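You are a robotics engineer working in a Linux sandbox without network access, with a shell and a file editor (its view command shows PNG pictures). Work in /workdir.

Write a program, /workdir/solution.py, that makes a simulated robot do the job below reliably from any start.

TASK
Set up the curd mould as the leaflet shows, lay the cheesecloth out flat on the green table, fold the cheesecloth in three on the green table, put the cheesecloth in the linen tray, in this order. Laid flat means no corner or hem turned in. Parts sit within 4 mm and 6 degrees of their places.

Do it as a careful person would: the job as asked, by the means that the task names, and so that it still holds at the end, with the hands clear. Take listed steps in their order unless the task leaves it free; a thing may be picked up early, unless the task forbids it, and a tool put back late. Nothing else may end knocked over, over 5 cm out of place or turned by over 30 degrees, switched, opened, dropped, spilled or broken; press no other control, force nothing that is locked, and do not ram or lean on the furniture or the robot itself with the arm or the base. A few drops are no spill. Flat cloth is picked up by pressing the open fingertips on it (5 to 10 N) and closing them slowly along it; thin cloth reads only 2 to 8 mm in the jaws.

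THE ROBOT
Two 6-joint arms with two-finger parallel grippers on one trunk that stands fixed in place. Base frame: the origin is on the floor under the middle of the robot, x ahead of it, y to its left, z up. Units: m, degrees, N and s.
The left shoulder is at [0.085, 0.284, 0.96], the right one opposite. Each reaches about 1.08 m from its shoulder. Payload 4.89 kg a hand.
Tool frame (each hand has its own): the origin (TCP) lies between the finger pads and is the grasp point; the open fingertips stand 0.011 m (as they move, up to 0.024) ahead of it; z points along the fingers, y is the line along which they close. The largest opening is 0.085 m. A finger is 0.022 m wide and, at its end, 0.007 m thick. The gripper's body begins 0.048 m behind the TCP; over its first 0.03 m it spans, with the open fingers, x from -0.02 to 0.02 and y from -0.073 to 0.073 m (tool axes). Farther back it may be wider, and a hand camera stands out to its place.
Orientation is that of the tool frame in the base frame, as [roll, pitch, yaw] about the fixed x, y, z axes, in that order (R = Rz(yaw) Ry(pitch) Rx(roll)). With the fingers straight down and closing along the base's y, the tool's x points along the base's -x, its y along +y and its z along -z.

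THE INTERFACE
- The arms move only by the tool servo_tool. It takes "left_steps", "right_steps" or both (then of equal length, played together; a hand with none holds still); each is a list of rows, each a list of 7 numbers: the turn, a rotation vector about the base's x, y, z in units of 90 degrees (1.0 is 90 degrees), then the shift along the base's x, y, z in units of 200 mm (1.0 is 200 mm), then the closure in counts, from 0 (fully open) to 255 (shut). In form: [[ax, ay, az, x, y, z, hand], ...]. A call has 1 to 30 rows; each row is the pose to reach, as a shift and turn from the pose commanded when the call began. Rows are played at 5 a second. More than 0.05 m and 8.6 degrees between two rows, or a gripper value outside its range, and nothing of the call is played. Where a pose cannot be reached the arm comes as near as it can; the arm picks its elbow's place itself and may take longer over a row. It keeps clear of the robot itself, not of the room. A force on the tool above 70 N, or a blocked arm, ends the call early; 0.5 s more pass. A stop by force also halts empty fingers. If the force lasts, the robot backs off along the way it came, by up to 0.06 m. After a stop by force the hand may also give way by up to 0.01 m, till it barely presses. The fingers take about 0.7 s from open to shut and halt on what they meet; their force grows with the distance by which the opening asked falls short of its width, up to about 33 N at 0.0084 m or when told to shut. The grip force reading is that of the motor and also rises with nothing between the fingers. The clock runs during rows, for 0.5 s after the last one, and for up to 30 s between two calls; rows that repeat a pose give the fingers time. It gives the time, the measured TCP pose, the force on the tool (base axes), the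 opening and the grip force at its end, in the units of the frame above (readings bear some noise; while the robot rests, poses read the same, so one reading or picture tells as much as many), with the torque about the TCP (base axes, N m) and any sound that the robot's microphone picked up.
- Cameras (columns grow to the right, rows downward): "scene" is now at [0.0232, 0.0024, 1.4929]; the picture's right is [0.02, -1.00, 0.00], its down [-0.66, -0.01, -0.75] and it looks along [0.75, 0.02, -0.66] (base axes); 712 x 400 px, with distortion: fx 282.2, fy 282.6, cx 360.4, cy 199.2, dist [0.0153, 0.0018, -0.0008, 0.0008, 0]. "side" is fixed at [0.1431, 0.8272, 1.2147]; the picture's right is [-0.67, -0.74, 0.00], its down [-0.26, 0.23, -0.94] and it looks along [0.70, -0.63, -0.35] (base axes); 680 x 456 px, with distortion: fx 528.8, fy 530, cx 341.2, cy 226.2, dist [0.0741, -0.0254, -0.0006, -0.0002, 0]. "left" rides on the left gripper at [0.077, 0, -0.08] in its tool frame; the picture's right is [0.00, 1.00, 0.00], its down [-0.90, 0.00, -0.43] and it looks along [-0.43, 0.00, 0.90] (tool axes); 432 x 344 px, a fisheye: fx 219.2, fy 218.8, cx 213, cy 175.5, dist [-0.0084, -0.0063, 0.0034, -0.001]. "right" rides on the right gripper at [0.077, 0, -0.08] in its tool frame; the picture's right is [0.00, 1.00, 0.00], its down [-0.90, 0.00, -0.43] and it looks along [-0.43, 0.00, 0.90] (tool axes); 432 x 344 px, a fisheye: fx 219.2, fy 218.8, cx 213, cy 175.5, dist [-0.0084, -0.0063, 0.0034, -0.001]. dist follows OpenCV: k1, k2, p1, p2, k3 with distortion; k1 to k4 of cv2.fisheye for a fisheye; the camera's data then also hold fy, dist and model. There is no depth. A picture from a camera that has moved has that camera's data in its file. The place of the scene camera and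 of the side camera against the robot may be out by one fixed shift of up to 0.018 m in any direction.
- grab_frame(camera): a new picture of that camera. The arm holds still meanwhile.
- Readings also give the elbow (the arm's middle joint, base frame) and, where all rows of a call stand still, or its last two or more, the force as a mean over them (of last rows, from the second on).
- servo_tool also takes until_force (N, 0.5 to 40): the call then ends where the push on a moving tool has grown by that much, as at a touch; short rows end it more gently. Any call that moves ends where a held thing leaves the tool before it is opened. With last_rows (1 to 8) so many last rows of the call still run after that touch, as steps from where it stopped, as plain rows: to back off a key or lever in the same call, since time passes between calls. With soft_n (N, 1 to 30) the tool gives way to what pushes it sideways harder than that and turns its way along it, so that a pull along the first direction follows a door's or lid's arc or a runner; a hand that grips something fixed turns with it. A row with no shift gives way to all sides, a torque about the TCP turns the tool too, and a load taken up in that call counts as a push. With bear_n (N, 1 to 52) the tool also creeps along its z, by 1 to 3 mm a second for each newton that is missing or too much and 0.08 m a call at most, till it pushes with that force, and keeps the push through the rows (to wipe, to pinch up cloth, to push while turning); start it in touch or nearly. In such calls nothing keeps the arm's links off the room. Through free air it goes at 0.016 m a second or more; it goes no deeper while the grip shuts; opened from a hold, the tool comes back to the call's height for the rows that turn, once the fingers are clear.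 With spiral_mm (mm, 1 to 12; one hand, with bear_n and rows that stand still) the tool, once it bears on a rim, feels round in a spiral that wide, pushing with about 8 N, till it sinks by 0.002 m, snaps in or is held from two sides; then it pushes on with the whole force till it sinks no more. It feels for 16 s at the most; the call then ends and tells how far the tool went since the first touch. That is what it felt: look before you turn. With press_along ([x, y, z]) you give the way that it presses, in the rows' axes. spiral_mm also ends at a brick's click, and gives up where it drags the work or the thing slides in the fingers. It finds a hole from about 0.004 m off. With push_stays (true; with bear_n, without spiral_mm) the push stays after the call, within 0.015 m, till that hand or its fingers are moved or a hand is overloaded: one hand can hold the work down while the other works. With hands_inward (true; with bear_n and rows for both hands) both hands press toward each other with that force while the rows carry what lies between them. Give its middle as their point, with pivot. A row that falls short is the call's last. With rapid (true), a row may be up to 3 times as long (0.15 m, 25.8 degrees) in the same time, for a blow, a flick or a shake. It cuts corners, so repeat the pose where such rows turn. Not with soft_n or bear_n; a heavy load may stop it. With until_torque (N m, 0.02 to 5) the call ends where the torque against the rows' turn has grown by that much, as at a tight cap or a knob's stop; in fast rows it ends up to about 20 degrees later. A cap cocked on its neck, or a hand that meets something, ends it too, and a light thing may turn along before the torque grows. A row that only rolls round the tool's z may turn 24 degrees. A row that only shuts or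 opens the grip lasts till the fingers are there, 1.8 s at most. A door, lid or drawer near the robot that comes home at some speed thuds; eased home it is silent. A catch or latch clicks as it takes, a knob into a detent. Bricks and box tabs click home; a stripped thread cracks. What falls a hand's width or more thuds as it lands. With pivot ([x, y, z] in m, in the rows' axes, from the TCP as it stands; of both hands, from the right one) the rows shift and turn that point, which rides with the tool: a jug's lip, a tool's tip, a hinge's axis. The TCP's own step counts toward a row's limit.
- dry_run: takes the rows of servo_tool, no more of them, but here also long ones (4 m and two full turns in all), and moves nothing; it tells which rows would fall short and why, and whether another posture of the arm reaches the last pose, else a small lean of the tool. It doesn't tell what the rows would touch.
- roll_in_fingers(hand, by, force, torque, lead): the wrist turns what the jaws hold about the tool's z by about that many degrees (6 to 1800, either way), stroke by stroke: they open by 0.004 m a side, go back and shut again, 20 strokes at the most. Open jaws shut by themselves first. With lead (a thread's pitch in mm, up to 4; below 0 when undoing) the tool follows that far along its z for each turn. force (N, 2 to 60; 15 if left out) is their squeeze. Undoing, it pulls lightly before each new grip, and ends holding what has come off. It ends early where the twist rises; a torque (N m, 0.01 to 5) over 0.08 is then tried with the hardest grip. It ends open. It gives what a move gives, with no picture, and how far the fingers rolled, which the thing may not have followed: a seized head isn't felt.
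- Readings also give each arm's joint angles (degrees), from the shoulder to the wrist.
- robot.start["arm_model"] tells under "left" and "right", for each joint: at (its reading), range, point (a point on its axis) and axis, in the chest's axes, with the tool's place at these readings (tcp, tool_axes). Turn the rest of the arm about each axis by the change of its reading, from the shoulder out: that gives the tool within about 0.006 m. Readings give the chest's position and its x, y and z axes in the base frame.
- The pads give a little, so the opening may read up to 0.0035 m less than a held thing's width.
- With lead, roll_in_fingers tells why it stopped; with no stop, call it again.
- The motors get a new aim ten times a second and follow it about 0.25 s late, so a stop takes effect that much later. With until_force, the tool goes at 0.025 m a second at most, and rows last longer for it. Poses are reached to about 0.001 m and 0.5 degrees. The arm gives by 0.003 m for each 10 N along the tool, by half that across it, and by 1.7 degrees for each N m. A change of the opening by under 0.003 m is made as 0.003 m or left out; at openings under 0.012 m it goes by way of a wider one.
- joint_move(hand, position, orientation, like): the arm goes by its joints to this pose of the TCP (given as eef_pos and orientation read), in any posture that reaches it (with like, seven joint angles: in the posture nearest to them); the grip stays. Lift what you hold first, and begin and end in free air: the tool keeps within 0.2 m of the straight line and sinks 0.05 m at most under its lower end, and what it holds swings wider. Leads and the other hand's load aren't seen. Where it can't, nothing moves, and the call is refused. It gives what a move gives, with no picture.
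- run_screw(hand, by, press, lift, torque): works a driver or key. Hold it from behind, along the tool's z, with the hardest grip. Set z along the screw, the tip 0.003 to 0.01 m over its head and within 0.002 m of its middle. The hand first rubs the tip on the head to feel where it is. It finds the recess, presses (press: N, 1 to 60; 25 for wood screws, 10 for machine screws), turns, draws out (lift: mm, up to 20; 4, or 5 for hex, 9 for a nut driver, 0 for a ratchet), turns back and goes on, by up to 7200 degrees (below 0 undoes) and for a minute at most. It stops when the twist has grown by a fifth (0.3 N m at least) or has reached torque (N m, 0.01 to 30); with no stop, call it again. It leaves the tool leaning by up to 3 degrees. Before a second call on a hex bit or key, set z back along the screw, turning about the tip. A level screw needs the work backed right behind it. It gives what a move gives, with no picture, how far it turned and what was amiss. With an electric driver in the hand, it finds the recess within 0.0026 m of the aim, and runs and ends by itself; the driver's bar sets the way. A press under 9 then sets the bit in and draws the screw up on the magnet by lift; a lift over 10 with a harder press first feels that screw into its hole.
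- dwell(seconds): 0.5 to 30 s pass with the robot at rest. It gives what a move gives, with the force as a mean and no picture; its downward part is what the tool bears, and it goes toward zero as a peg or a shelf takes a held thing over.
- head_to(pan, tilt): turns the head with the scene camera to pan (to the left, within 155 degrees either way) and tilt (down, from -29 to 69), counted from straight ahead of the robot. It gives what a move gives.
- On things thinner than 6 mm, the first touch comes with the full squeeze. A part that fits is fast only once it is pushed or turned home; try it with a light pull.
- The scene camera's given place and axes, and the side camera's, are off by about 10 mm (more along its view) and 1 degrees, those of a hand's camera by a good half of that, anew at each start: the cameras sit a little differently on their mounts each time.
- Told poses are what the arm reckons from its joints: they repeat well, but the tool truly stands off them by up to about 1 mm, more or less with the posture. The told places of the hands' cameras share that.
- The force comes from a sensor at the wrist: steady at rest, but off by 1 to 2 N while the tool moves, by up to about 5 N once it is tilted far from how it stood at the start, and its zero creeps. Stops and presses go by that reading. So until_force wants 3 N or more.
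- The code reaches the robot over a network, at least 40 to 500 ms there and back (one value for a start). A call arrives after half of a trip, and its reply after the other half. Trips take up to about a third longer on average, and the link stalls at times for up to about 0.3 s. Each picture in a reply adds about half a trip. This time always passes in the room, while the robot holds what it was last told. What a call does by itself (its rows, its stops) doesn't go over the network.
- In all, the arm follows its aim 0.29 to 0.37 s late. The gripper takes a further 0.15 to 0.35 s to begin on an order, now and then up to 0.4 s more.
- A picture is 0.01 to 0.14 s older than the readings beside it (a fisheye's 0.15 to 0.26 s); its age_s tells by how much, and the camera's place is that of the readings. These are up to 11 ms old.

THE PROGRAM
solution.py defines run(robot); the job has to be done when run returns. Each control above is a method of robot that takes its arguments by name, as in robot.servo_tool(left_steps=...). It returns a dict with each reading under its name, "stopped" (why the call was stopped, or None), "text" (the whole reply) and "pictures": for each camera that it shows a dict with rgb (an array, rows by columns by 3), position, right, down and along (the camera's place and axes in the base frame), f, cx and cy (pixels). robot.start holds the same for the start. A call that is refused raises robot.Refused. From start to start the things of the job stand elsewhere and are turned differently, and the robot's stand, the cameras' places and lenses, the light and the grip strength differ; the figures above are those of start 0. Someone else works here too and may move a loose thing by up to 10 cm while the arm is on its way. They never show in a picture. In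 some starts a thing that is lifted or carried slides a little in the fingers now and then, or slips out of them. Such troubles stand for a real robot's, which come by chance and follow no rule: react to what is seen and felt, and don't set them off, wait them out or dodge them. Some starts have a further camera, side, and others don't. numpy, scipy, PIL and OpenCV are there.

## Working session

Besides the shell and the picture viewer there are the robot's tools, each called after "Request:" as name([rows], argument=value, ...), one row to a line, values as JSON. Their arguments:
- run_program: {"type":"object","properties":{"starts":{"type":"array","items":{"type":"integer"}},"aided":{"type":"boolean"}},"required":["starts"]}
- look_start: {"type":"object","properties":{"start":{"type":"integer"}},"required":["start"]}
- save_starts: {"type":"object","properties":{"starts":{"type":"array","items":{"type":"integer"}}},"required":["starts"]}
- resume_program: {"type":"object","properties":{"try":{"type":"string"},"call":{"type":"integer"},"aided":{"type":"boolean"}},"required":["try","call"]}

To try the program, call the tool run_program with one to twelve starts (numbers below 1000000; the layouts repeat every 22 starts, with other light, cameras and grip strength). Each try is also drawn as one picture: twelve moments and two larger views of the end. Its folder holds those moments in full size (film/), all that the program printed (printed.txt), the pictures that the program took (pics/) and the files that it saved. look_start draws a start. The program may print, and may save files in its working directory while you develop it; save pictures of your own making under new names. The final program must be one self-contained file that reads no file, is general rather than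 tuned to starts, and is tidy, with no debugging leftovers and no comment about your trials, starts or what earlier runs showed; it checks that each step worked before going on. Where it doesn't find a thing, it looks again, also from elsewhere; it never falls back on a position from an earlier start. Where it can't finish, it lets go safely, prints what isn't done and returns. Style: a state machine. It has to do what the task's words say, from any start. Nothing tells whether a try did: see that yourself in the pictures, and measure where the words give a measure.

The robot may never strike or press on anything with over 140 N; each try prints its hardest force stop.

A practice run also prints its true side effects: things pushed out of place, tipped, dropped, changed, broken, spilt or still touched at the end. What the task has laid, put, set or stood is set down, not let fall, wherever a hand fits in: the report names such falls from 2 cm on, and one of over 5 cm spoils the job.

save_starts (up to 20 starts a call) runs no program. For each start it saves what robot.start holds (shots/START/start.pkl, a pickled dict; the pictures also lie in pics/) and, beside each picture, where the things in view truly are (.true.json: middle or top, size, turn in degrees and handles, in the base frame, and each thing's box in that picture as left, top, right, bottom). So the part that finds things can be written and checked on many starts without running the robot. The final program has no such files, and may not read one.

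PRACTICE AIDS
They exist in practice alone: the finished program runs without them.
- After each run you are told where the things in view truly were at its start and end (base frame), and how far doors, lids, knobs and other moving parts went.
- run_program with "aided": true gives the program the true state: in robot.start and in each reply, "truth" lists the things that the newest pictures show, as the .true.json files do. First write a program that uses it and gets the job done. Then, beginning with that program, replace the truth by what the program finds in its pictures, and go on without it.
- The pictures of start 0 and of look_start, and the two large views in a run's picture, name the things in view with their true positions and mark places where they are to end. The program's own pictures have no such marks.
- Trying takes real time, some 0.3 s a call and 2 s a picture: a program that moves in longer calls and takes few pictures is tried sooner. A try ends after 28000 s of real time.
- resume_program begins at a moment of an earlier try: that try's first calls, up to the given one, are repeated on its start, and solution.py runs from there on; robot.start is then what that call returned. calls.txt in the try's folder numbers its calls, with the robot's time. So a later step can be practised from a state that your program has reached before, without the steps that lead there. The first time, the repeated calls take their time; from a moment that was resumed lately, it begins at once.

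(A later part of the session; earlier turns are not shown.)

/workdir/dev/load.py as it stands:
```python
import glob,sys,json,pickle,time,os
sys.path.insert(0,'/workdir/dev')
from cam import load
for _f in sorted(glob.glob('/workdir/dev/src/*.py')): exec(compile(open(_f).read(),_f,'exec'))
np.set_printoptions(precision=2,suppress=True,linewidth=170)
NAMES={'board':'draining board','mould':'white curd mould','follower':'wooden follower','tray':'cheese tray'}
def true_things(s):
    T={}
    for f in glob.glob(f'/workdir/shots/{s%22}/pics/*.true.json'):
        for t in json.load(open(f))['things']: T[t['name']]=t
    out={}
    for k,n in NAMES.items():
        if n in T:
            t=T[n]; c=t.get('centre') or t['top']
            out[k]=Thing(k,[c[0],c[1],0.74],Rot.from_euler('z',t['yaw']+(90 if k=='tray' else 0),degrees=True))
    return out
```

```bash
cd /workdir; grep -E "HANG|LOOK|PINCH" runs/035_start47/log.txt | cut -c1-250; python dev/looks.py 035_start47: 380 4
```

```text
   LOOK 0 234_left.png area 0.98 [0.322 0.315] fill 0.96 flat False folded False (0.97, 0.756, [[0.604, 0.05, 0.741], [0.873, 0.025, 0.741], [0.922, -0.257, 0.741], [0.612, -0.25, 0.743]]) c2(0.92,-0.26 h0 a82 l0.80) c0(0.61,0.05 h2 a90 l0.40) c3(0.6
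   PINCH ['left', 'right'] left [0.626 0.028] yaw 45 lean 0 c0(0.61,0.05 h0 a87 l0.40) right [ 0.634 -0.226] yaw -45 lean 0 c3(0.61,-0.25 h0 a93 l0.41)
   HANG 252_scene.png [[0.747, 0.009, 1.118], [0.789, 0.034, 0.885], [0.81, -0.247, 0.875], [0.752, -0.211, 1.128]]
   LOOK 1 256_left.png area 0.80 [0.319 0.256] fill 0.98 flat False folded False (0.86, 0.747, [[0.574, 0.044, 0.696], [0.832, 0.055, 0.741], [0.833, -0.26, 0.741], [0.565, -0.236, 0.7]]) c1(0.83,0.05 h2 a92 l0.89) c2(0.83,-0.26 h0 a88 l0.86) c3(0.58
   LOOK 2 271_left.png area 1.00 [0.322 0.318] fill 0.97 flat False folded False (1.0, 0.752, [[0.605, 0.047, 0.741], [0.916, 0.057, 0.741], [0.921, -0.257, 0.741], [0.617, -0.246, 0.752]]) c1(0.92,0.06 h2 a89 l0.90) c2(0.92,-0.26 h0 a86 l0.84) c0(0.
   PINCH ['left', 'right'] left [0.894 0.033] yaw -44 lean 4 c1(0.91,0.05 h0 a89 l0.90) right [0.628 0.027] yaw -133 lean 8 c0(0.61,0.05 h0 a89 l0.27)
   HANG 288_scene.png [[0.752, -0.218, 1.117], [0.749, 0.019, 1.118], [0.819, 0.04, 0.863], [0.801, -0.252, 0.893]]
   LOOK 3 292_left.png area 0.81 [0.319 0.266] fill 0.95 flat False folded False (0.87, 0.752, [[0.58, -0.249, 0.691], [0.574, 0.027, 0.711], [0.844, 0.043, 0.741], [0.816, -0.257, 0.752]]) c2(0.84,0.04 h0 a86 l0.93) c0(0.58,-0.26 h0 a94 l0.84) (0.58
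   LOOK 4 307_left.png area 1.00 [0.322 0.318] fill 0.98 flat True folded False (1.0, 0.752, [[0.609, -0.267, 0.741], [0.593, 0.04, 0.741], [0.91, 0.059, 0.742], [0.909, -0.242, 0.752]]) c2(0.91,0.06 h2 a84 l0.86) c0(0.61,-0.26 h0 a97 l0.74) c1(0.59,
   PINCH ['left', 'right'] left [0.888 0.035] yaw -43 lean 2 c2(0.91,0.06 h0 a88 l0.86) right [0.607 0.013] yaw 8 lean 0 c1(0.60,0.04 h0 a90 l0.38)
   HANG 324_scene.png [[0.739, -0.252, 0.866], [0.749, -0.239, 1.124], [0.749, 0.044, 1.12], [0.764, 0.042, 0.866]]
   LOOK 5 328_left.png area 0.81 [0.319 0.275] fill 0.92 flat False folded False (0.87, 0.752, [[0.815, -0.275, 0.741], [0.581, -0.232, 0.689], [0.563, 0.06, 0.711], [0.836, 0.027, 0.752]]) c0(0.81,-0.27 h0 a95 l0.77) c2(0.58,0.07 h6 a88 l0.32) c1(0.
   LOOK 6 343_left.png area 0.99 [0.32  0.318] fill 0.97 flat True folded False (0.99, 0.754, [[0.918, -0.257, 0.741], [0.606, -0.254, 0.741], [0.61, 0.051, 0.741], [0.906, 0.04, 0.752]]) c0(0.92,-0.26 h0 a88 l0.81) c1(0.61,-0.25 h0 a90 l0.70) c2(0.6
```

View /workdir/v/a.png

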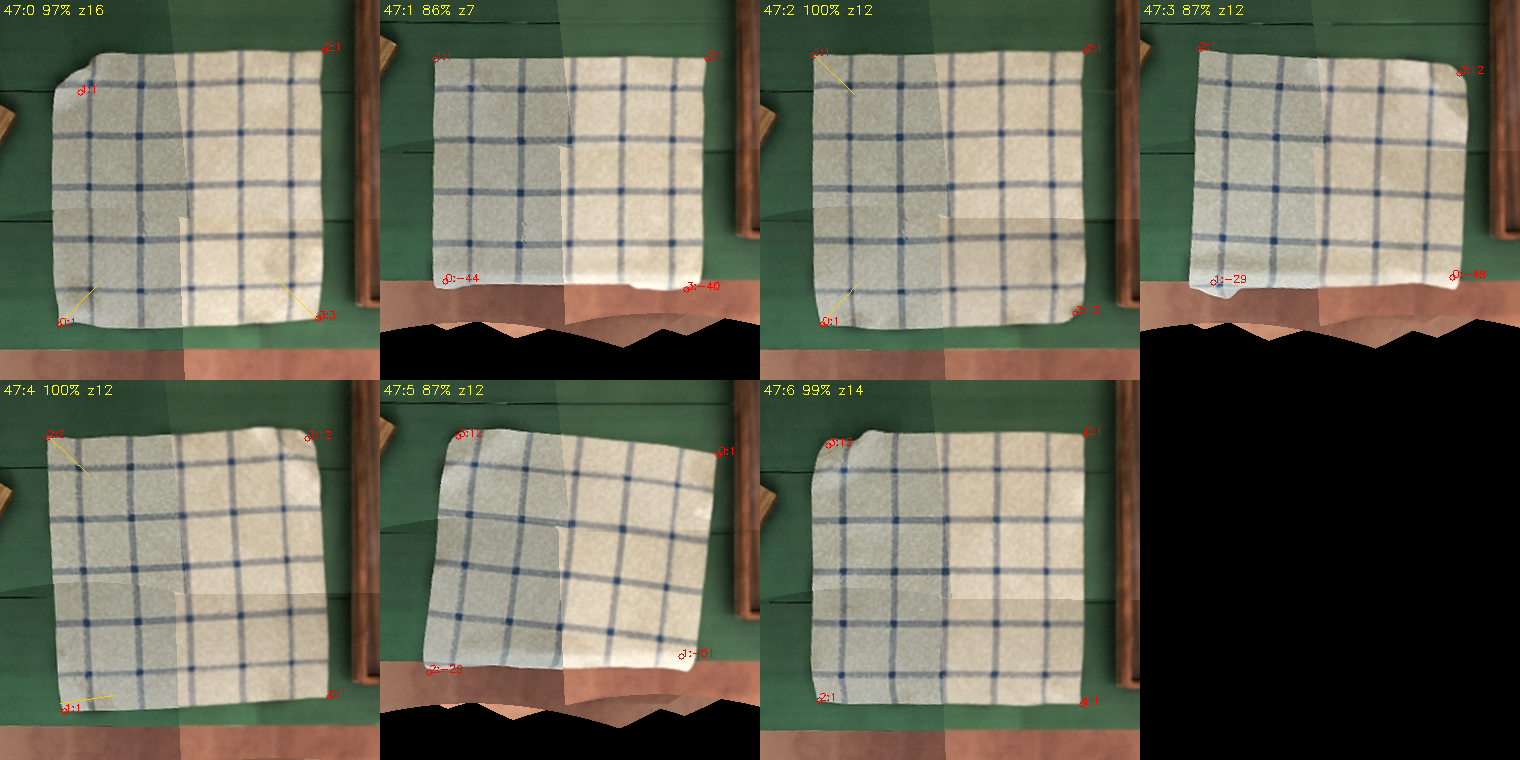

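```bash
cd /workdir; ls; ls dev dev/src runs; wc -l dev/src/*; cat dev/build.py dev/ed.py dev/hooks.py
```

```text
dev
pics
runs
shots
solution.py
start0
v
dev:
build.py
cam.py
e10.py
e11.py
e12.py
e13.py
e14.py
e15.py
e16.py
e2.py
e3.py
e4.py
e5.py
e6.py
e7.py
e8.py
e9.py
ed.py
hooks.py
last.py
lib0.py
load.py
looks.py
sheet.py
snaps.py
src
src_v1
strip.py
t_arm.py
t_cal.py
t_dims.py
t_flat.py
t_held.py
t_leaf.py
t_spot.py
t_trials.py
x1.py
x2.py
x3.py
x4.py
x5.py
x6.py
x7.py

dev/src:
a0_head.py
b1_camera.py
b2_things.py
c1_arms.py
d1_cloth.py
e1_room.py
f1_parts.py
g1_handler.py
h1_job.py

runs:
002_start0
003_start0
003_start1
003_start4
003_start5
004_start0
004_start1
004_start11
004_start14
004_start18
004_start2
004_start3
004_start4
004_start5
004_start6
004_start7
004_start9
005_start0
006_start0
007_start115
007_start27
007_start49
007_start5
007_start71
007_start93
008_start0
008_start12
008_start2
008_start3
008_start8
008_start9
009_start0
010_start0
011_start0
012_start0
013_start0
014_start0
015_start0
016_start0
017_start0
018_start0
019_start0
020_start0
021_start0
021_start1
021_start10
021_start12
021_start2
021_start3
021_start4
021_start5
021_start6
021_start7
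021_start8
021_start9
022_start2
023_start0
023_start1
023_start10
023_start11
023_start2
023_start3
023_start4
023_start5
023_start6
023_start7
023_start8
023_start9
024_start12
024_start13
024_start14
024_start15
024_start16
024_start17
024_start18
024_start19
024_start22
024_start29
024_start31
024_start33
025_start17
026_start17
027_start14
028_start22
029_start18
030_start12
031_start12
032_start12
033_start12
034_start44
034_start45
034_start46
034_start47
034_start51
034_start52
034_start54
034_start55
034_start57
034_start60
034_start61
034_start62
035_start47
   36 dev/src/a0_head.py
   75 dev/src/b1_camera.py
  147 dev/src/b2_things.py
  211 dev/src/c1_arms.py
  165 dev/src/d1_cloth.py
  216 dev/src/e1_room.py
  135 dev/src/f1_parts.py
  280 dev/src/g1_handler.py
  143 dev/src/h1_job.py
 1408 total
"""build.py [final | extra.py ...] [RUN:look]"""
import sys,glob,pickle
s=''.join(open(f).read()+'\n' for f in sorted(glob.glob('/workdir/dev/src/*.py'))).rstrip()+'\n'
if sys.argv[1:]!=['final']:
    s+=open('/workdir/dev/hooks.py').read()
    for a in sys.argv[1:]:
        if ':' in a:
            r,k=a.split(':'); L=pickle.load(open(f'/workdir/runs/{r}/looks.pkl','rb'))[int(k)]
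            s+='\nif START == %s: RESUME = %r\n'%(r.split('start')[1],{'room':L['room'],'call':L['call']}); print(r,'call',L['call'])
        else: s+='\n'+open('/workdir/dev/'+a).read()
compile(s,'solution.py','exec'); open('/workdir/solution.py','w').write(s)
def sub(f,a,b,n=1):
    s=open('/workdir/dev/src/'+f).read(); assert s.count(a)>=1,(f,a); open('/workdir/dev/src/'+f,'w').write(s.replace(a,b,n))
def cut(f,a,b,new):
    s=open('/workdir/dev/src/'+f).read(); i=s.index(a); j=s.index(b,i) if b else len(s); open('/workdir/dev/src/'+f,'w').write(s[:i]+new+s[j:])

# ======== development hooks
import os, time, pickle, json, traceback
np.set_printoptions(precision=3, suppress=True, linewidth=200)
_LOG = open('log.txt', 'w'); _T0 = time.time(); _N = [0]; START = int(os.getcwd().split('start')[-1])
def note(*a): print(*a, file=_LOG, flush=True)
_TRUTH = {}
def _truth(o):
    for t in o.get('truth', []): _TRUTH[t['name']] = t
class _Robot:
    def __init__(s, r): s._r = r; s.start = r.start; s.Refused = r.Refused; _truth(r.start)
    def __getattr__(s, name):
        f = getattr(s._r, name)
        def call(**k):
            o = f(**k); _N[0] += 1; _truth(o)
            if name == 'servo_tool':
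                hs = [h for h in HANDS if h + '_steps' in k]
                note('#%d t=%.0f r=%.0f' % (_N[0], o['time_s'], time.time() - _T0), 'n%d' % len(k[hs[0] + '_steps']), ','.join(x for x in k if 'steps' not in x and x != 'press_along'),
                     *['%s %s F%s w%.4f g%.0f' % (h[0].upper(), o[h + '_eef_pos'], o[h + '_wrist_force'], o[h + '_width'], o[h + '_grip_force']) for h in hs], o['stopped'] or '', *[v for x, v in o.items() if 'out of reach' in x])
            elif name == 'grab_frame':
                fn = sorted(f for f in os.listdir('pics') if f.endswith('png'))[-1] if os.path.isdir('pics') else ''
                _PICS.append(fn)
            return o
        return call
_PICS = []
_NAMES = {'board': 'draining board', 'mould': 'white curd mould', 'follower': 'wooden follower', 'tray': 'linen tray'}
def _err(th):
    t = _TRUTH.get(_NAMES[th.kind])
    if not t: return '%s %s seen %.2f' % (th.kind, th.foot, th.seen)
    c = th.placed([0, 0, TOPS[th.kind] / 2])
    return '%s err %s tilt %.1f/%s seen %.2f' % (th.kind, np.round((c - t['centre']) * 1000, 1), th.tilt, t.get('tilt'), th.seen)
def _wrap(cls, name, after=None, before=None):
    f = getattr(cls, name)
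    def g(s, *a, **k):
        if before: before(s, *a, **k)
        r = f(s, *a, **k)
        if after: after(s, r, *a, **k)
        return r
    setattr(cls, name, g)
_wrap(Room, 'refit', lambda s, r, *a: note('   refit', _PICS[-1], _err(r)))
_wrap(Room, 'find', lambda s, r, *a: note('   found', _PICS[-1], _err(r)))
_wrap(Room, 'calibrate', lambda s, r, k: note('   calib', _err(s.things[k]), np.degrees(s.mounts[WATCHER[k]][:3]), s.mounts[WATCHER[k]][3:] * 1000, s.level))
_wrap(Room, 'measure_table', lambda s, r, *a: note('   table', s.edge, s.end, s.lane(), [(x.xy - x.half) for x in s.leaflet[::3]]))
_LOOKS = []; _SUM = []
def _vs(v):
    t = _LOOKS[-1]['truth'] if _LOOKS else None; k = ''
    if t:
        d = size(np.array(t['own_corners'])[:, :2] - v.xy)
        k = ''.join('c%d' % i for i in np.flatnonzero(d < 0.025))
    return '%s(%.2f,%.2f h%.0f a%.0f l%.2f)' % (k, *v.xy, v.height * 1000, v.angle, v.likeness)
def _look(s, c, stations, y, z):
    if not c.found: note('   NOTHING'); return
    t = _TRUTH.get('cheesecloth'); n = len(c.sights)
    _LOOKS.append(dict(pics=_PICS[-n:], truth=t, call=_N[0], y=float(y), z=float(z), room={k: v for k, v in vars(s).items() if k != 'arms'}))
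    note('   LOOK', len(_LOOKS) - 1, _PICS[-n], 'area %.2f' % (c.area / CLOTH ** 2), c.sides, 'fill %.2f' % (c.area / c.sides.prod()), 'flat', c.lies_flat(), 'folded', c.lies_folded(), t and (t['lies_open'], t['top_z'], t['own_corners']), *[_vs(v) for v in c.vertices if v.likeness > 0.1])
    _SUM.append('%d' % round(100 * c.share) + ('(%dx%d)' % tuple(sorted(c.sides * 1000)) if _SUM and _SUM[-1] in ('F', 'S') else ''))
    pickle.dump(_plain(_LOOKS), open('looks.pkl', 'wb'))
def _plain(x):
    if isinstance(x, Thing): return ('Thing', x.kind, x.foot.tolist(), x.turn.as_rotvec().tolist())
    if isinstance(x, Solid): return ('Solid', x.xy.tolist(), float(x.top), x.half.tolist())
    if isinstance(x, dict): return {k: _plain(v) for k, v in x.items()}
    if isinstance(x, list): return [_plain(v) for v in x]
    if isinstance(x, np.ndarray): return ('array', x.tolist())
    if isinstance(x, np.generic): return x.item()
    return x
def _unplain(x):
    if isinstance(x, tuple) and x[0] == 'Thing': return Thing(x[1], x[2], Rot.from_rotvec(x[3]))
    if isinstance(x, tuple) and x[0] == 'Solid': return Solid(*x[1:])
    if isinstance(x, tuple) and x[0] == 'array': return np.array(x[1])
    if isinstance(x, dict): return {k: _unplain(v) for k, v in x.items()}
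    if isinstance(x, list): return [_unplain(v) for v in x]
    return x
_wrap(Room, 'look_from', _look)
def _pinched(s, r, pinches, **k):
    note('   PINCH', r, *['%s %s yaw %.0f lean %.0f %s' % (h, p.pose.tip[:2], p.pose.yaw, size(p.pose.lean), _vs(p.vertex) if p.vertex else '') for h, p in pinches.items()])
    _SUM.append('[' + ' '.join((_vs(p.vertex).split('(')[0] or 'x' if p.vertex else '') + ('+' if h in r else '-') for h, p in pinches.items()) + ']')
    if _LOOKS: _LOOKS[-1]['pinch'] = [[h, p.pose.tip[:2].tolist(), p.inward.tolist(), h in r] for h, p in pinches.items()]; pickle.dump(_plain(_LOOKS), open('looks.pkl', 'wb'))
_wrap(Handler, 'pinch', _pinched)
_wrap(Handler, 'spread', lambda s, r, yaws, lay: (note('   SPREAD', r, lay), _SUM.append({'away': 'E', 'near': 'N', 'over': 'O'}[lay] if r else 'fail')))
_wrap(Handler, 'slide', lambda s, r, c: _SUM.append('>'))
_wrap(Handler, 'fold', lambda s, r, c: _SUM.append('F'))
_wrap(Handler, 'lay_in_tray', lambda s, r, *a: _SUM.append('S'))
_wrap(Job, 'recover', before=lambda s: _SUM.append('!'))
_wrap(Handler, 'trail', lambda s, r, h: _SUM.append('T'))
_wrap(Fitter, 'take', lambda s, r, t: _SUM.append(t.kind[0] + ('+' if r else '-')))
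_wrap(Fitter, 'set_into', lambda s, r, k: _SUM.append('in' if r else 'NOTIN'))
for _s in [n for n, f in vars(Job).items() if callable(f) and n not in ('__init__', 'run')]:
    _wrap(Job, _s, before=lambda s, *a, _s=_s: note('==', _s))
RESUME = None
def dev_job(robot):
    job = Job(_Robot(robot))
    if RESUME:
        vars(job.room).update(_unplain(RESUME['room'])); _N[0] = RESUME['call']
    return job
def main(job):
    if RESUME: job.done = 1
    job.run('check_cloth' if RESUME else 'survey')
def run(robot):
    job = dev_job(robot)
    try: main(job)
    except Exception as e:
        note(traceback.format_exc()); _SUM.append('EXC ' + repr(e)[:80])
    note('SUM', *_SUM); print(*_SUM, '| done', job.done, 'real %.0f' % (time.time() - _T0))
```

```bash
cd /workdir; cat dev/src/a0_head.py dev/src/b1_camera.py dev/src/c1_arms.py
```

```text
import collections
import functools
import itertools

import cv2
import numpy as np
from scipy import ndimage
from scipy.optimize import least_squares
from scipy.spatial.transform import Rotation as Rot


def unit(vector):
    vector = np.asarray(vector, float)
    return vector / (np.linalg.norm(vector, axis=-1, keepdims=True) + 1e-12)


def size(vector):
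    return np.linalg.norm(vector, axis=-1)


def heading(degrees):
    """The level unit vector at this angle from x."""
    return np.stack([np.cos(np.radians(degrees)), np.sin(np.radians(degrees))], -1)


def bearing(vector):
    return np.degrees(np.arctan2(vector[1], vector[0]))


def left_of(vector):
    return np.stack([-vector[..., 1], vector[..., 0]], -1)


def wrap(degrees, period=360):
    return (degrees + period / 2) % period - period / 2


# ---------------------------------------------------------------- pictures

class View:
    """One picture of a hand camera (a fisheye), with the mount's error taken out."""

    def __init__(self, picture, mount_error=np.zeros(6)):
        self.picture = picture
        self.rgb = np.asarray(picture['rgb'])
        self.focal = np.array([picture['f'], picture['fy']])
        self.middle = np.array([picture['cx'], picture['cy']])
        self.dist = np.array(picture['dist'], float)
        told = Rot.from_matrix(np.array([picture[k] for k in ('right', 'down', 'along')]).T)
        self.place = np.array(picture['position']) + told.apply(mount_error[3:])
        self.axes = (told * Rot.from_rotvec(mount_error[:3])).as_matrix()

    def project(self, points):
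        """Base-frame points to pixels."""
        q = (np.asarray(points, float) - self.place) @ self.axes
        r = np.hypot(q[..., 0], q[..., 1]) + 1e-12
        angle = np.arctan2(r, q[..., 2])
        bent = angle * np.polyval([*self.dist[::-1], 1.0], np.minimum(angle, 1.3) ** 2)
        return self.middle + self.focal * q[..., :2] * (bent / r)[..., None]

    def on_level(self, points, z):
        """Where the rays through these points meet the level z."""
        rays = np.asarray(points, float) - self.place
        return self.place + rays * ((z - self.place[2]) / rays[..., 2])[..., None]

    def clear(self, pixels):
        """Which pixels show the room, and not the rim of the lens or the hand's own fingers."""
        u, v = np.moveaxis((pixels - self.middle) / self.focal, -1, 0)
        rows, columns = self.rgb.shape[:2]
        inside = (pixels > 2).all(-1) & (pixels < [columns - 3, rows - 3]).all(-1) & (np.hypot(u, v) < 0.98)
        beside = (np.abs(u) > 0.2) & (v < 0.37) if self.picture.get('shut') else (np.abs(u) < 0.26) & (v < 0.48)
        return inside & ((v < 0.15) | beside)

    def colours(self, pixels):
        """The colours at pixels (an array of rows by columns by 2)."""
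        return np.maximum(cv2.remap(self.rgb.astype(np.float32), pixels.astype(np.float32), None, cv2.INTER_CUBIC), 1.0)

    def sample(self, points):
        """The colours at base-frame points (an array of rows by columns by 3), and which are in view."""
        pixels = self.project(points)
        return self.colours(pixels), self.clear(pixels)

    def green(self):
        """The table's colour in this picture, scaled to a green of 1."""
        rgb = self.rgb[::3, ::3].reshape(-1, 3).astype(float)
        rgb = rgb[(rgb[:, 1] > 45) & (rgb[:, 0] < 0.83 * rgb[:, 1]) & (rgb[:, 2] < 0.88 * rgb[:, 1])]
        return np.median(rgb / rgb[:, 1:2], axis=0) if len(rgb) > 200 else np.array([0.67, 1.0, 0.73])

    def not_table(self, colours):
        """Red beyond the table's share of it, over green: 0 on the table in sun or shade, 0.3 on white, more on wood."""
        return (colours[..., 0] - self.green[0] * colours[..., 1]) / (colours[..., 1] + 8)


class Chart:
    """A level grid seen from above: rows run along x, columns along y."""

    def __init__(self, x0, x1, y0, y1, z, step):
        self.origin, self.z, self.step = np.array([x0, y0]), z, step
        x, y = np.meshgrid(np.arange(x0, x1, step), np.arange(y0, y1, step), indexing='ij')
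        self.points = np.dstack([x, y, np.full_like(x, z)])
        self.xy = self.points[..., :2]

    def place(self, pixels):
        """(column, row) to (x, y)."""
        return self.origin + np.asarray(pixels, float)[..., ::-1] * self.step

    def read(self, layer, xy):
        """A layer's values at places (x, y)."""
        at = np.moveaxis((np.asarray(xy, float) - self.origin) / self.step, -1, 0)
        return ndimage.map_coordinates(np.asarray(layer, np.float32), at, order=1, mode='nearest')

# ---------------------------------------------------------------- arms

HANDS = ('left', 'right')
SIDE = {'left': 1, 'right': -1}
OTHER = {'left': 'right', 'right': 'left'}
TIP = 0.0237                             # the shut fingertips stand this far ahead of the TCP
OPEN, SHUT = 0.085, -0.01
FINGERS_DOWN = Rot.from_euler('xyz', [180, 0, 180], degrees=True)
PRESS, STROKE = (dict(bear_n=force, press_along=[0, 0, -1]) for force in (7, 3))


class Blocked(Exception):
    """An arm didn't get where it was sent."""


class Pose:
    """A hand's pose: where its shut fingertips are, its yaw (0: closing along y, camera toward the robot),
    the level direction in which the fingers lean (its length in degrees), and the opening."""

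    def __init__(self, tip, yaw=0.0, lean=(0.0, 0.0), opening=OPEN):
        self.tip, self.yaw, self.lean, self.opening = np.array(tip, float), yaw, np.array(lean, float), opening
        self.turn = (Rot.from_rotvec([self.lean[1], -self.lean[0], 0], degrees=True)
                     * Rot.from_euler('z', yaw, degrees=True) * FINGERS_DOWN)
        self.along = self.turn.apply([0, 0, 1])
        self.tcp = self.tip - TIP * self.along

    @staticmethod
    def of(tcp, turn, opening, near_yaw):
        along = turn.apply([0, 0, 1])
        lean = unit(along[:2]) * np.degrees(np.arccos(min(-along[2], 1.0)))
        yaw = np.degrees((Pose(tcp, 0, lean).turn.inv() * turn).as_rotvec()[2])
        return Pose(tcp + TIP * along, near_yaw + wrap(-yaw - near_yaw), lean, opening)

    def but(self, **changes):
        return Pose(**{**dict(tip=self.tip, yaw=self.yaw, lean=self.lean, opening=self.opening), **changes})

    def shifted(self, xy=(0, 0), z=0.0):
        return self.but(tip=self.tip + [*xy, z])

    def at_height(self, z):
        return self.but(tip=[*self.tip[:2], z])

    def toward(self, other, share):
        return Pose(*(a + (b - a) * share for a, b in ((self.tip, other.tip), (self.yaw, other.yaw),
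                                                       (self.lean, other.lean), (self.opening, other.opening))))

    def balls(self):
        """The hand as balls: their middles and radii. The first four are the fingers."""
        half = max(self.opening, 0) / 2
        balls = np.array([[0, half + 0.003, 0.012, 0.011], [0, -half - 0.003, 0.012, 0.011],
                          [0, half + 0.013, -0.02, 0.015], [0, -half - 0.013, -0.02, 0.015],
                          [0, 0.053, -0.063, 0.022], [0, -0.053, -0.063, 0.022], [0.08, 0, -0.095, 0.028],
                          [0, 0, -0.1, 0.045], [0, 0, -0.16, 0.05], [0, 0, -0.22, 0.055]])
        return self.tcp + self.turn.apply(balls[:, :3]), balls[:, 3]


def shoulder(hand):
    """Where the arm's first two axes cross."""
    return np.array([0.06, 0.42 * SIDE[hand], 0.96])


def wrist_joints(hand, pose):
    """Where the three wrist joints are, from the hand inward, and the bearing of the plane in which the arm bends."""
    last = pose.tcp - 0.242 * pose.along
    out = last - shoulder(hand)
    plane = bearing(out) + SIDE[hand] * np.degrees(np.arcsin(min(0.134 / size(out[:2]), 1.0)))
    across = np.r_[heading(plane + 90), 0]
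    middle = last - 0.1 * unit(np.cross(pose.along, across))
    return last, middle, middle - across * (out @ across), plane


def within_reach(hand, pose, stretch=0.8):
    """Whether the elbow stays bent and the last joint off its stops."""
    _, _, first, plane = wrist_joints(hand, pose)
    return size(first - shoulder(hand)) < stretch and abs(pose.yaw - plane) < 160


def reaching(hand, pose, level=False, stretch=0.8):
    """The pose with the least lean that the arm reaches, or None. With level, the fingertips stay equally high."""
    outward = unit((pose.tip - shoulder(hand))[:2])
    way = heading(pose.yaw) * np.sign(heading(pose.yaw) @ outward) if level else outward
    for lean in range(0, 27 if level else 66, 2):
        leaned = pose.but(lean=pose.lean + way * lean)
        if within_reach(hand, leaned, stretch):
            return leaned
    return None


def arm_balls(hand, pose):
    """The hand, the wrist and the forearm as balls."""
    last, middle, first, plane = wrist_joints(hand, pose)
    back = shoulder(hand) - first
    upward = np.cross(np.r_[heading(plane + 90), 0], unit(back))
    elbow = first + 0.48 * back + upward * np.sqrt(max(0.408 ** 2 - (size(back) / 2) ** 2, 0))
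    chain = [last, last - 0.03 * pose.along, (last + middle) / 2, middle, middle + 0.3 * (middle - last),
             *np.linspace(middle, first, 3)[1:], *np.linspace(first, elbow, 8)[1:]]
    middles, radii = pose.balls()
    return np.r_[middles, chain], np.r_[radii, np.full(len(chain), 0.055)]


def gap_between(poses):
    """The least gap between the two arms."""
    (a, radius_a), (b, radius_b) = (arm_balls(hand, poses[hand]) for hand in HANDS)
    return (size(a[:, None] - b) - radius_a[:, None] - radius_b).min()


def gap_along(legs):
    """The least gap between the two arms on their way through these poses."""
    return min(gap_between({hand: a[hand].toward(b[hand], share) for hand in HANDS})
               for a, b in zip(legs, legs[1:]) for share in (0.2, 0.4, 0.6, 0.8, 1))


def kept_apart(poses, level=False):
    """The poses, with the hands leaning away from each other as far as the arms need and reach; or None."""
    leaned = dict(poses)
    for _ in range(13):
        if gap_between(leaned) > 0.014:
            return leaned
        for hand, pose in leaned.items():
            way = unit((poses[OTHER[hand]].tip - pose.tip)[:2])
            way = heading(pose.yaw) * np.sign(heading(pose.yaw) @ way) if level else way
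            if within_reach(hand, further := pose.but(lean=pose.lean + 2 * way)):
                leaned[hand] = further
    return None


class Solid:
    """An upright block with rounded corners that the hands keep off."""

    def __init__(self, xy, top, half=(0.0, 0.0), yaw=0.0, radius=0.0):
        self.xy, self.top, self.half, self.yaw, self.radius = np.array(xy), top, np.array(half), yaw, radius

    def beside(self, xy):
        """How far places lie outside its footprint."""
        local = np.abs((np.asarray(xy) - self.xy) @ heading(np.array([self.yaw, self.yaw + 90])).T) - self.half
        return size(np.maximum(local, 0)) + np.minimum(local.max(axis=-1), 0) - self.radius

    def distance(self, points):
        beyond = np.stack([self.beside(points[:, :2]), points[:, 2] - self.top], -1)
        return size(np.maximum(beyond, 0)) + np.minimum(beyond.max(axis=-1), 0)


def room_for(pose, solids, level):
    """The least gap between the hand and the solids, or between its body and the table."""
    middles, radii = pose.balls()
    return min([(solid.distance(middles) - radii).min() for solid in solids] + [(middles[:, 2] - radii)[4:].min() - level])


class Arms:
    """Moves the hands through poses and keeps the newest readings."""

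    def __init__(self, robot):
        self.robot, self.reading = robot, robot.start
        self.yaws = {hand: 0.0 for hand in HANDS}
        self.openings = {hand: SHUT if self.width(hand) < 0.013 else self.width(hand) for hand in HANDS}

    def width(self, hand):
        return self.reading[hand + '_width']

    def force(self, hand):
        return np.array(self.reading[hand + '_wrist_force'])

    def pose(self, hand):
        turn = Rot.from_euler('xyz', self.reading[hand + '_orientation'], degrees=True)
        return Pose.of(np.array(self.reading[hand + '_eef_pos']), turn, self.openings[hand], self.yaws[hand])

    def picture(self, hand):
        return {**self.robot.grab_frame(camera=hand)['pictures'][hand], 'shut': self.width(hand) < 0.04}

    def go(self, *legs, **options):
        """Play legs, each a dict of poses by hand, with 'step' (m a row) and 'rows' (at least) if wanted.
        A hand leans where it wouldn't reach otherwise.
        Returns whether a touch asked for by until_force ended it."""
        hands = [hand for hand in HANDS if any(hand in leg for leg in legs)]
        path = [{hand: self.pose(hand) for hand in hands}]
        for leg in legs:
            aims = {hand: leg.get(hand, path[-1][hand]) for hand in hands}
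            ends = {hand: (path[-1][hand], reaching(hand, aim, stretch=0.808) or aim) for hand, aim in aims.items()}
            rows = max(leg.get('rows', 1), *(int(np.ceil(max(
                max(size(b.tip - a.tip), size(b.tcp - a.tcp)) / leg.get('step', 0.044),
                np.hypot(b.yaw - a.yaw, size(b.lean - a.lean)) / 7.5))) for a, b in ends.values()))
            path += [{hand: a.toward(b, (i + 1) / rows) for hand, (a, b) in ends.items()} for i in range(rows)]
        for first in range(1, len(path), 30):
            if self.play(path[first:first + 30], options):
                return True
        return False

    def play(self, path, options):
        steps = {}
        for hand in path[0]:
            now = self.pose(hand)
            steps[hand + '_steps'] = [
                [*map(float, (row[hand].turn * now.turn.inv()).as_rotvec(degrees=True) / 90),
                 *map(float, (row[hand].tcp - now.tcp) / 0.2),
                 float(np.interp(row[hand].opening, [SHUT, 0.005, 0.036, 0.0675, OPEN], [255, 217, 148, 54, 0]))]
                for row in path]
        self.reading = self.robot.servo_tool(**steps, **options)
        missed = 0.0
        for hand, aim in path[-1].items():
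            self.yaws[hand], self.openings[hand] = aim.yaw, aim.opening
            off = self.pose(hand).tip - aim.tip
            missed = max(missed, size(off[:2] if 'bear_n' in options else off))
        if self.reading['stopped'] and 'until_force' in options:
            return True
        if self.reading['stopped'] or missed > 0.015:
            raise Blocked(self.reading['stopped'] or 'out of reach')
        return False

    def stay(self, hands, rows, **options):
        return self.go({**{hand: self.pose(hand) for hand in hands}, 'rows': rows}, **options)
```

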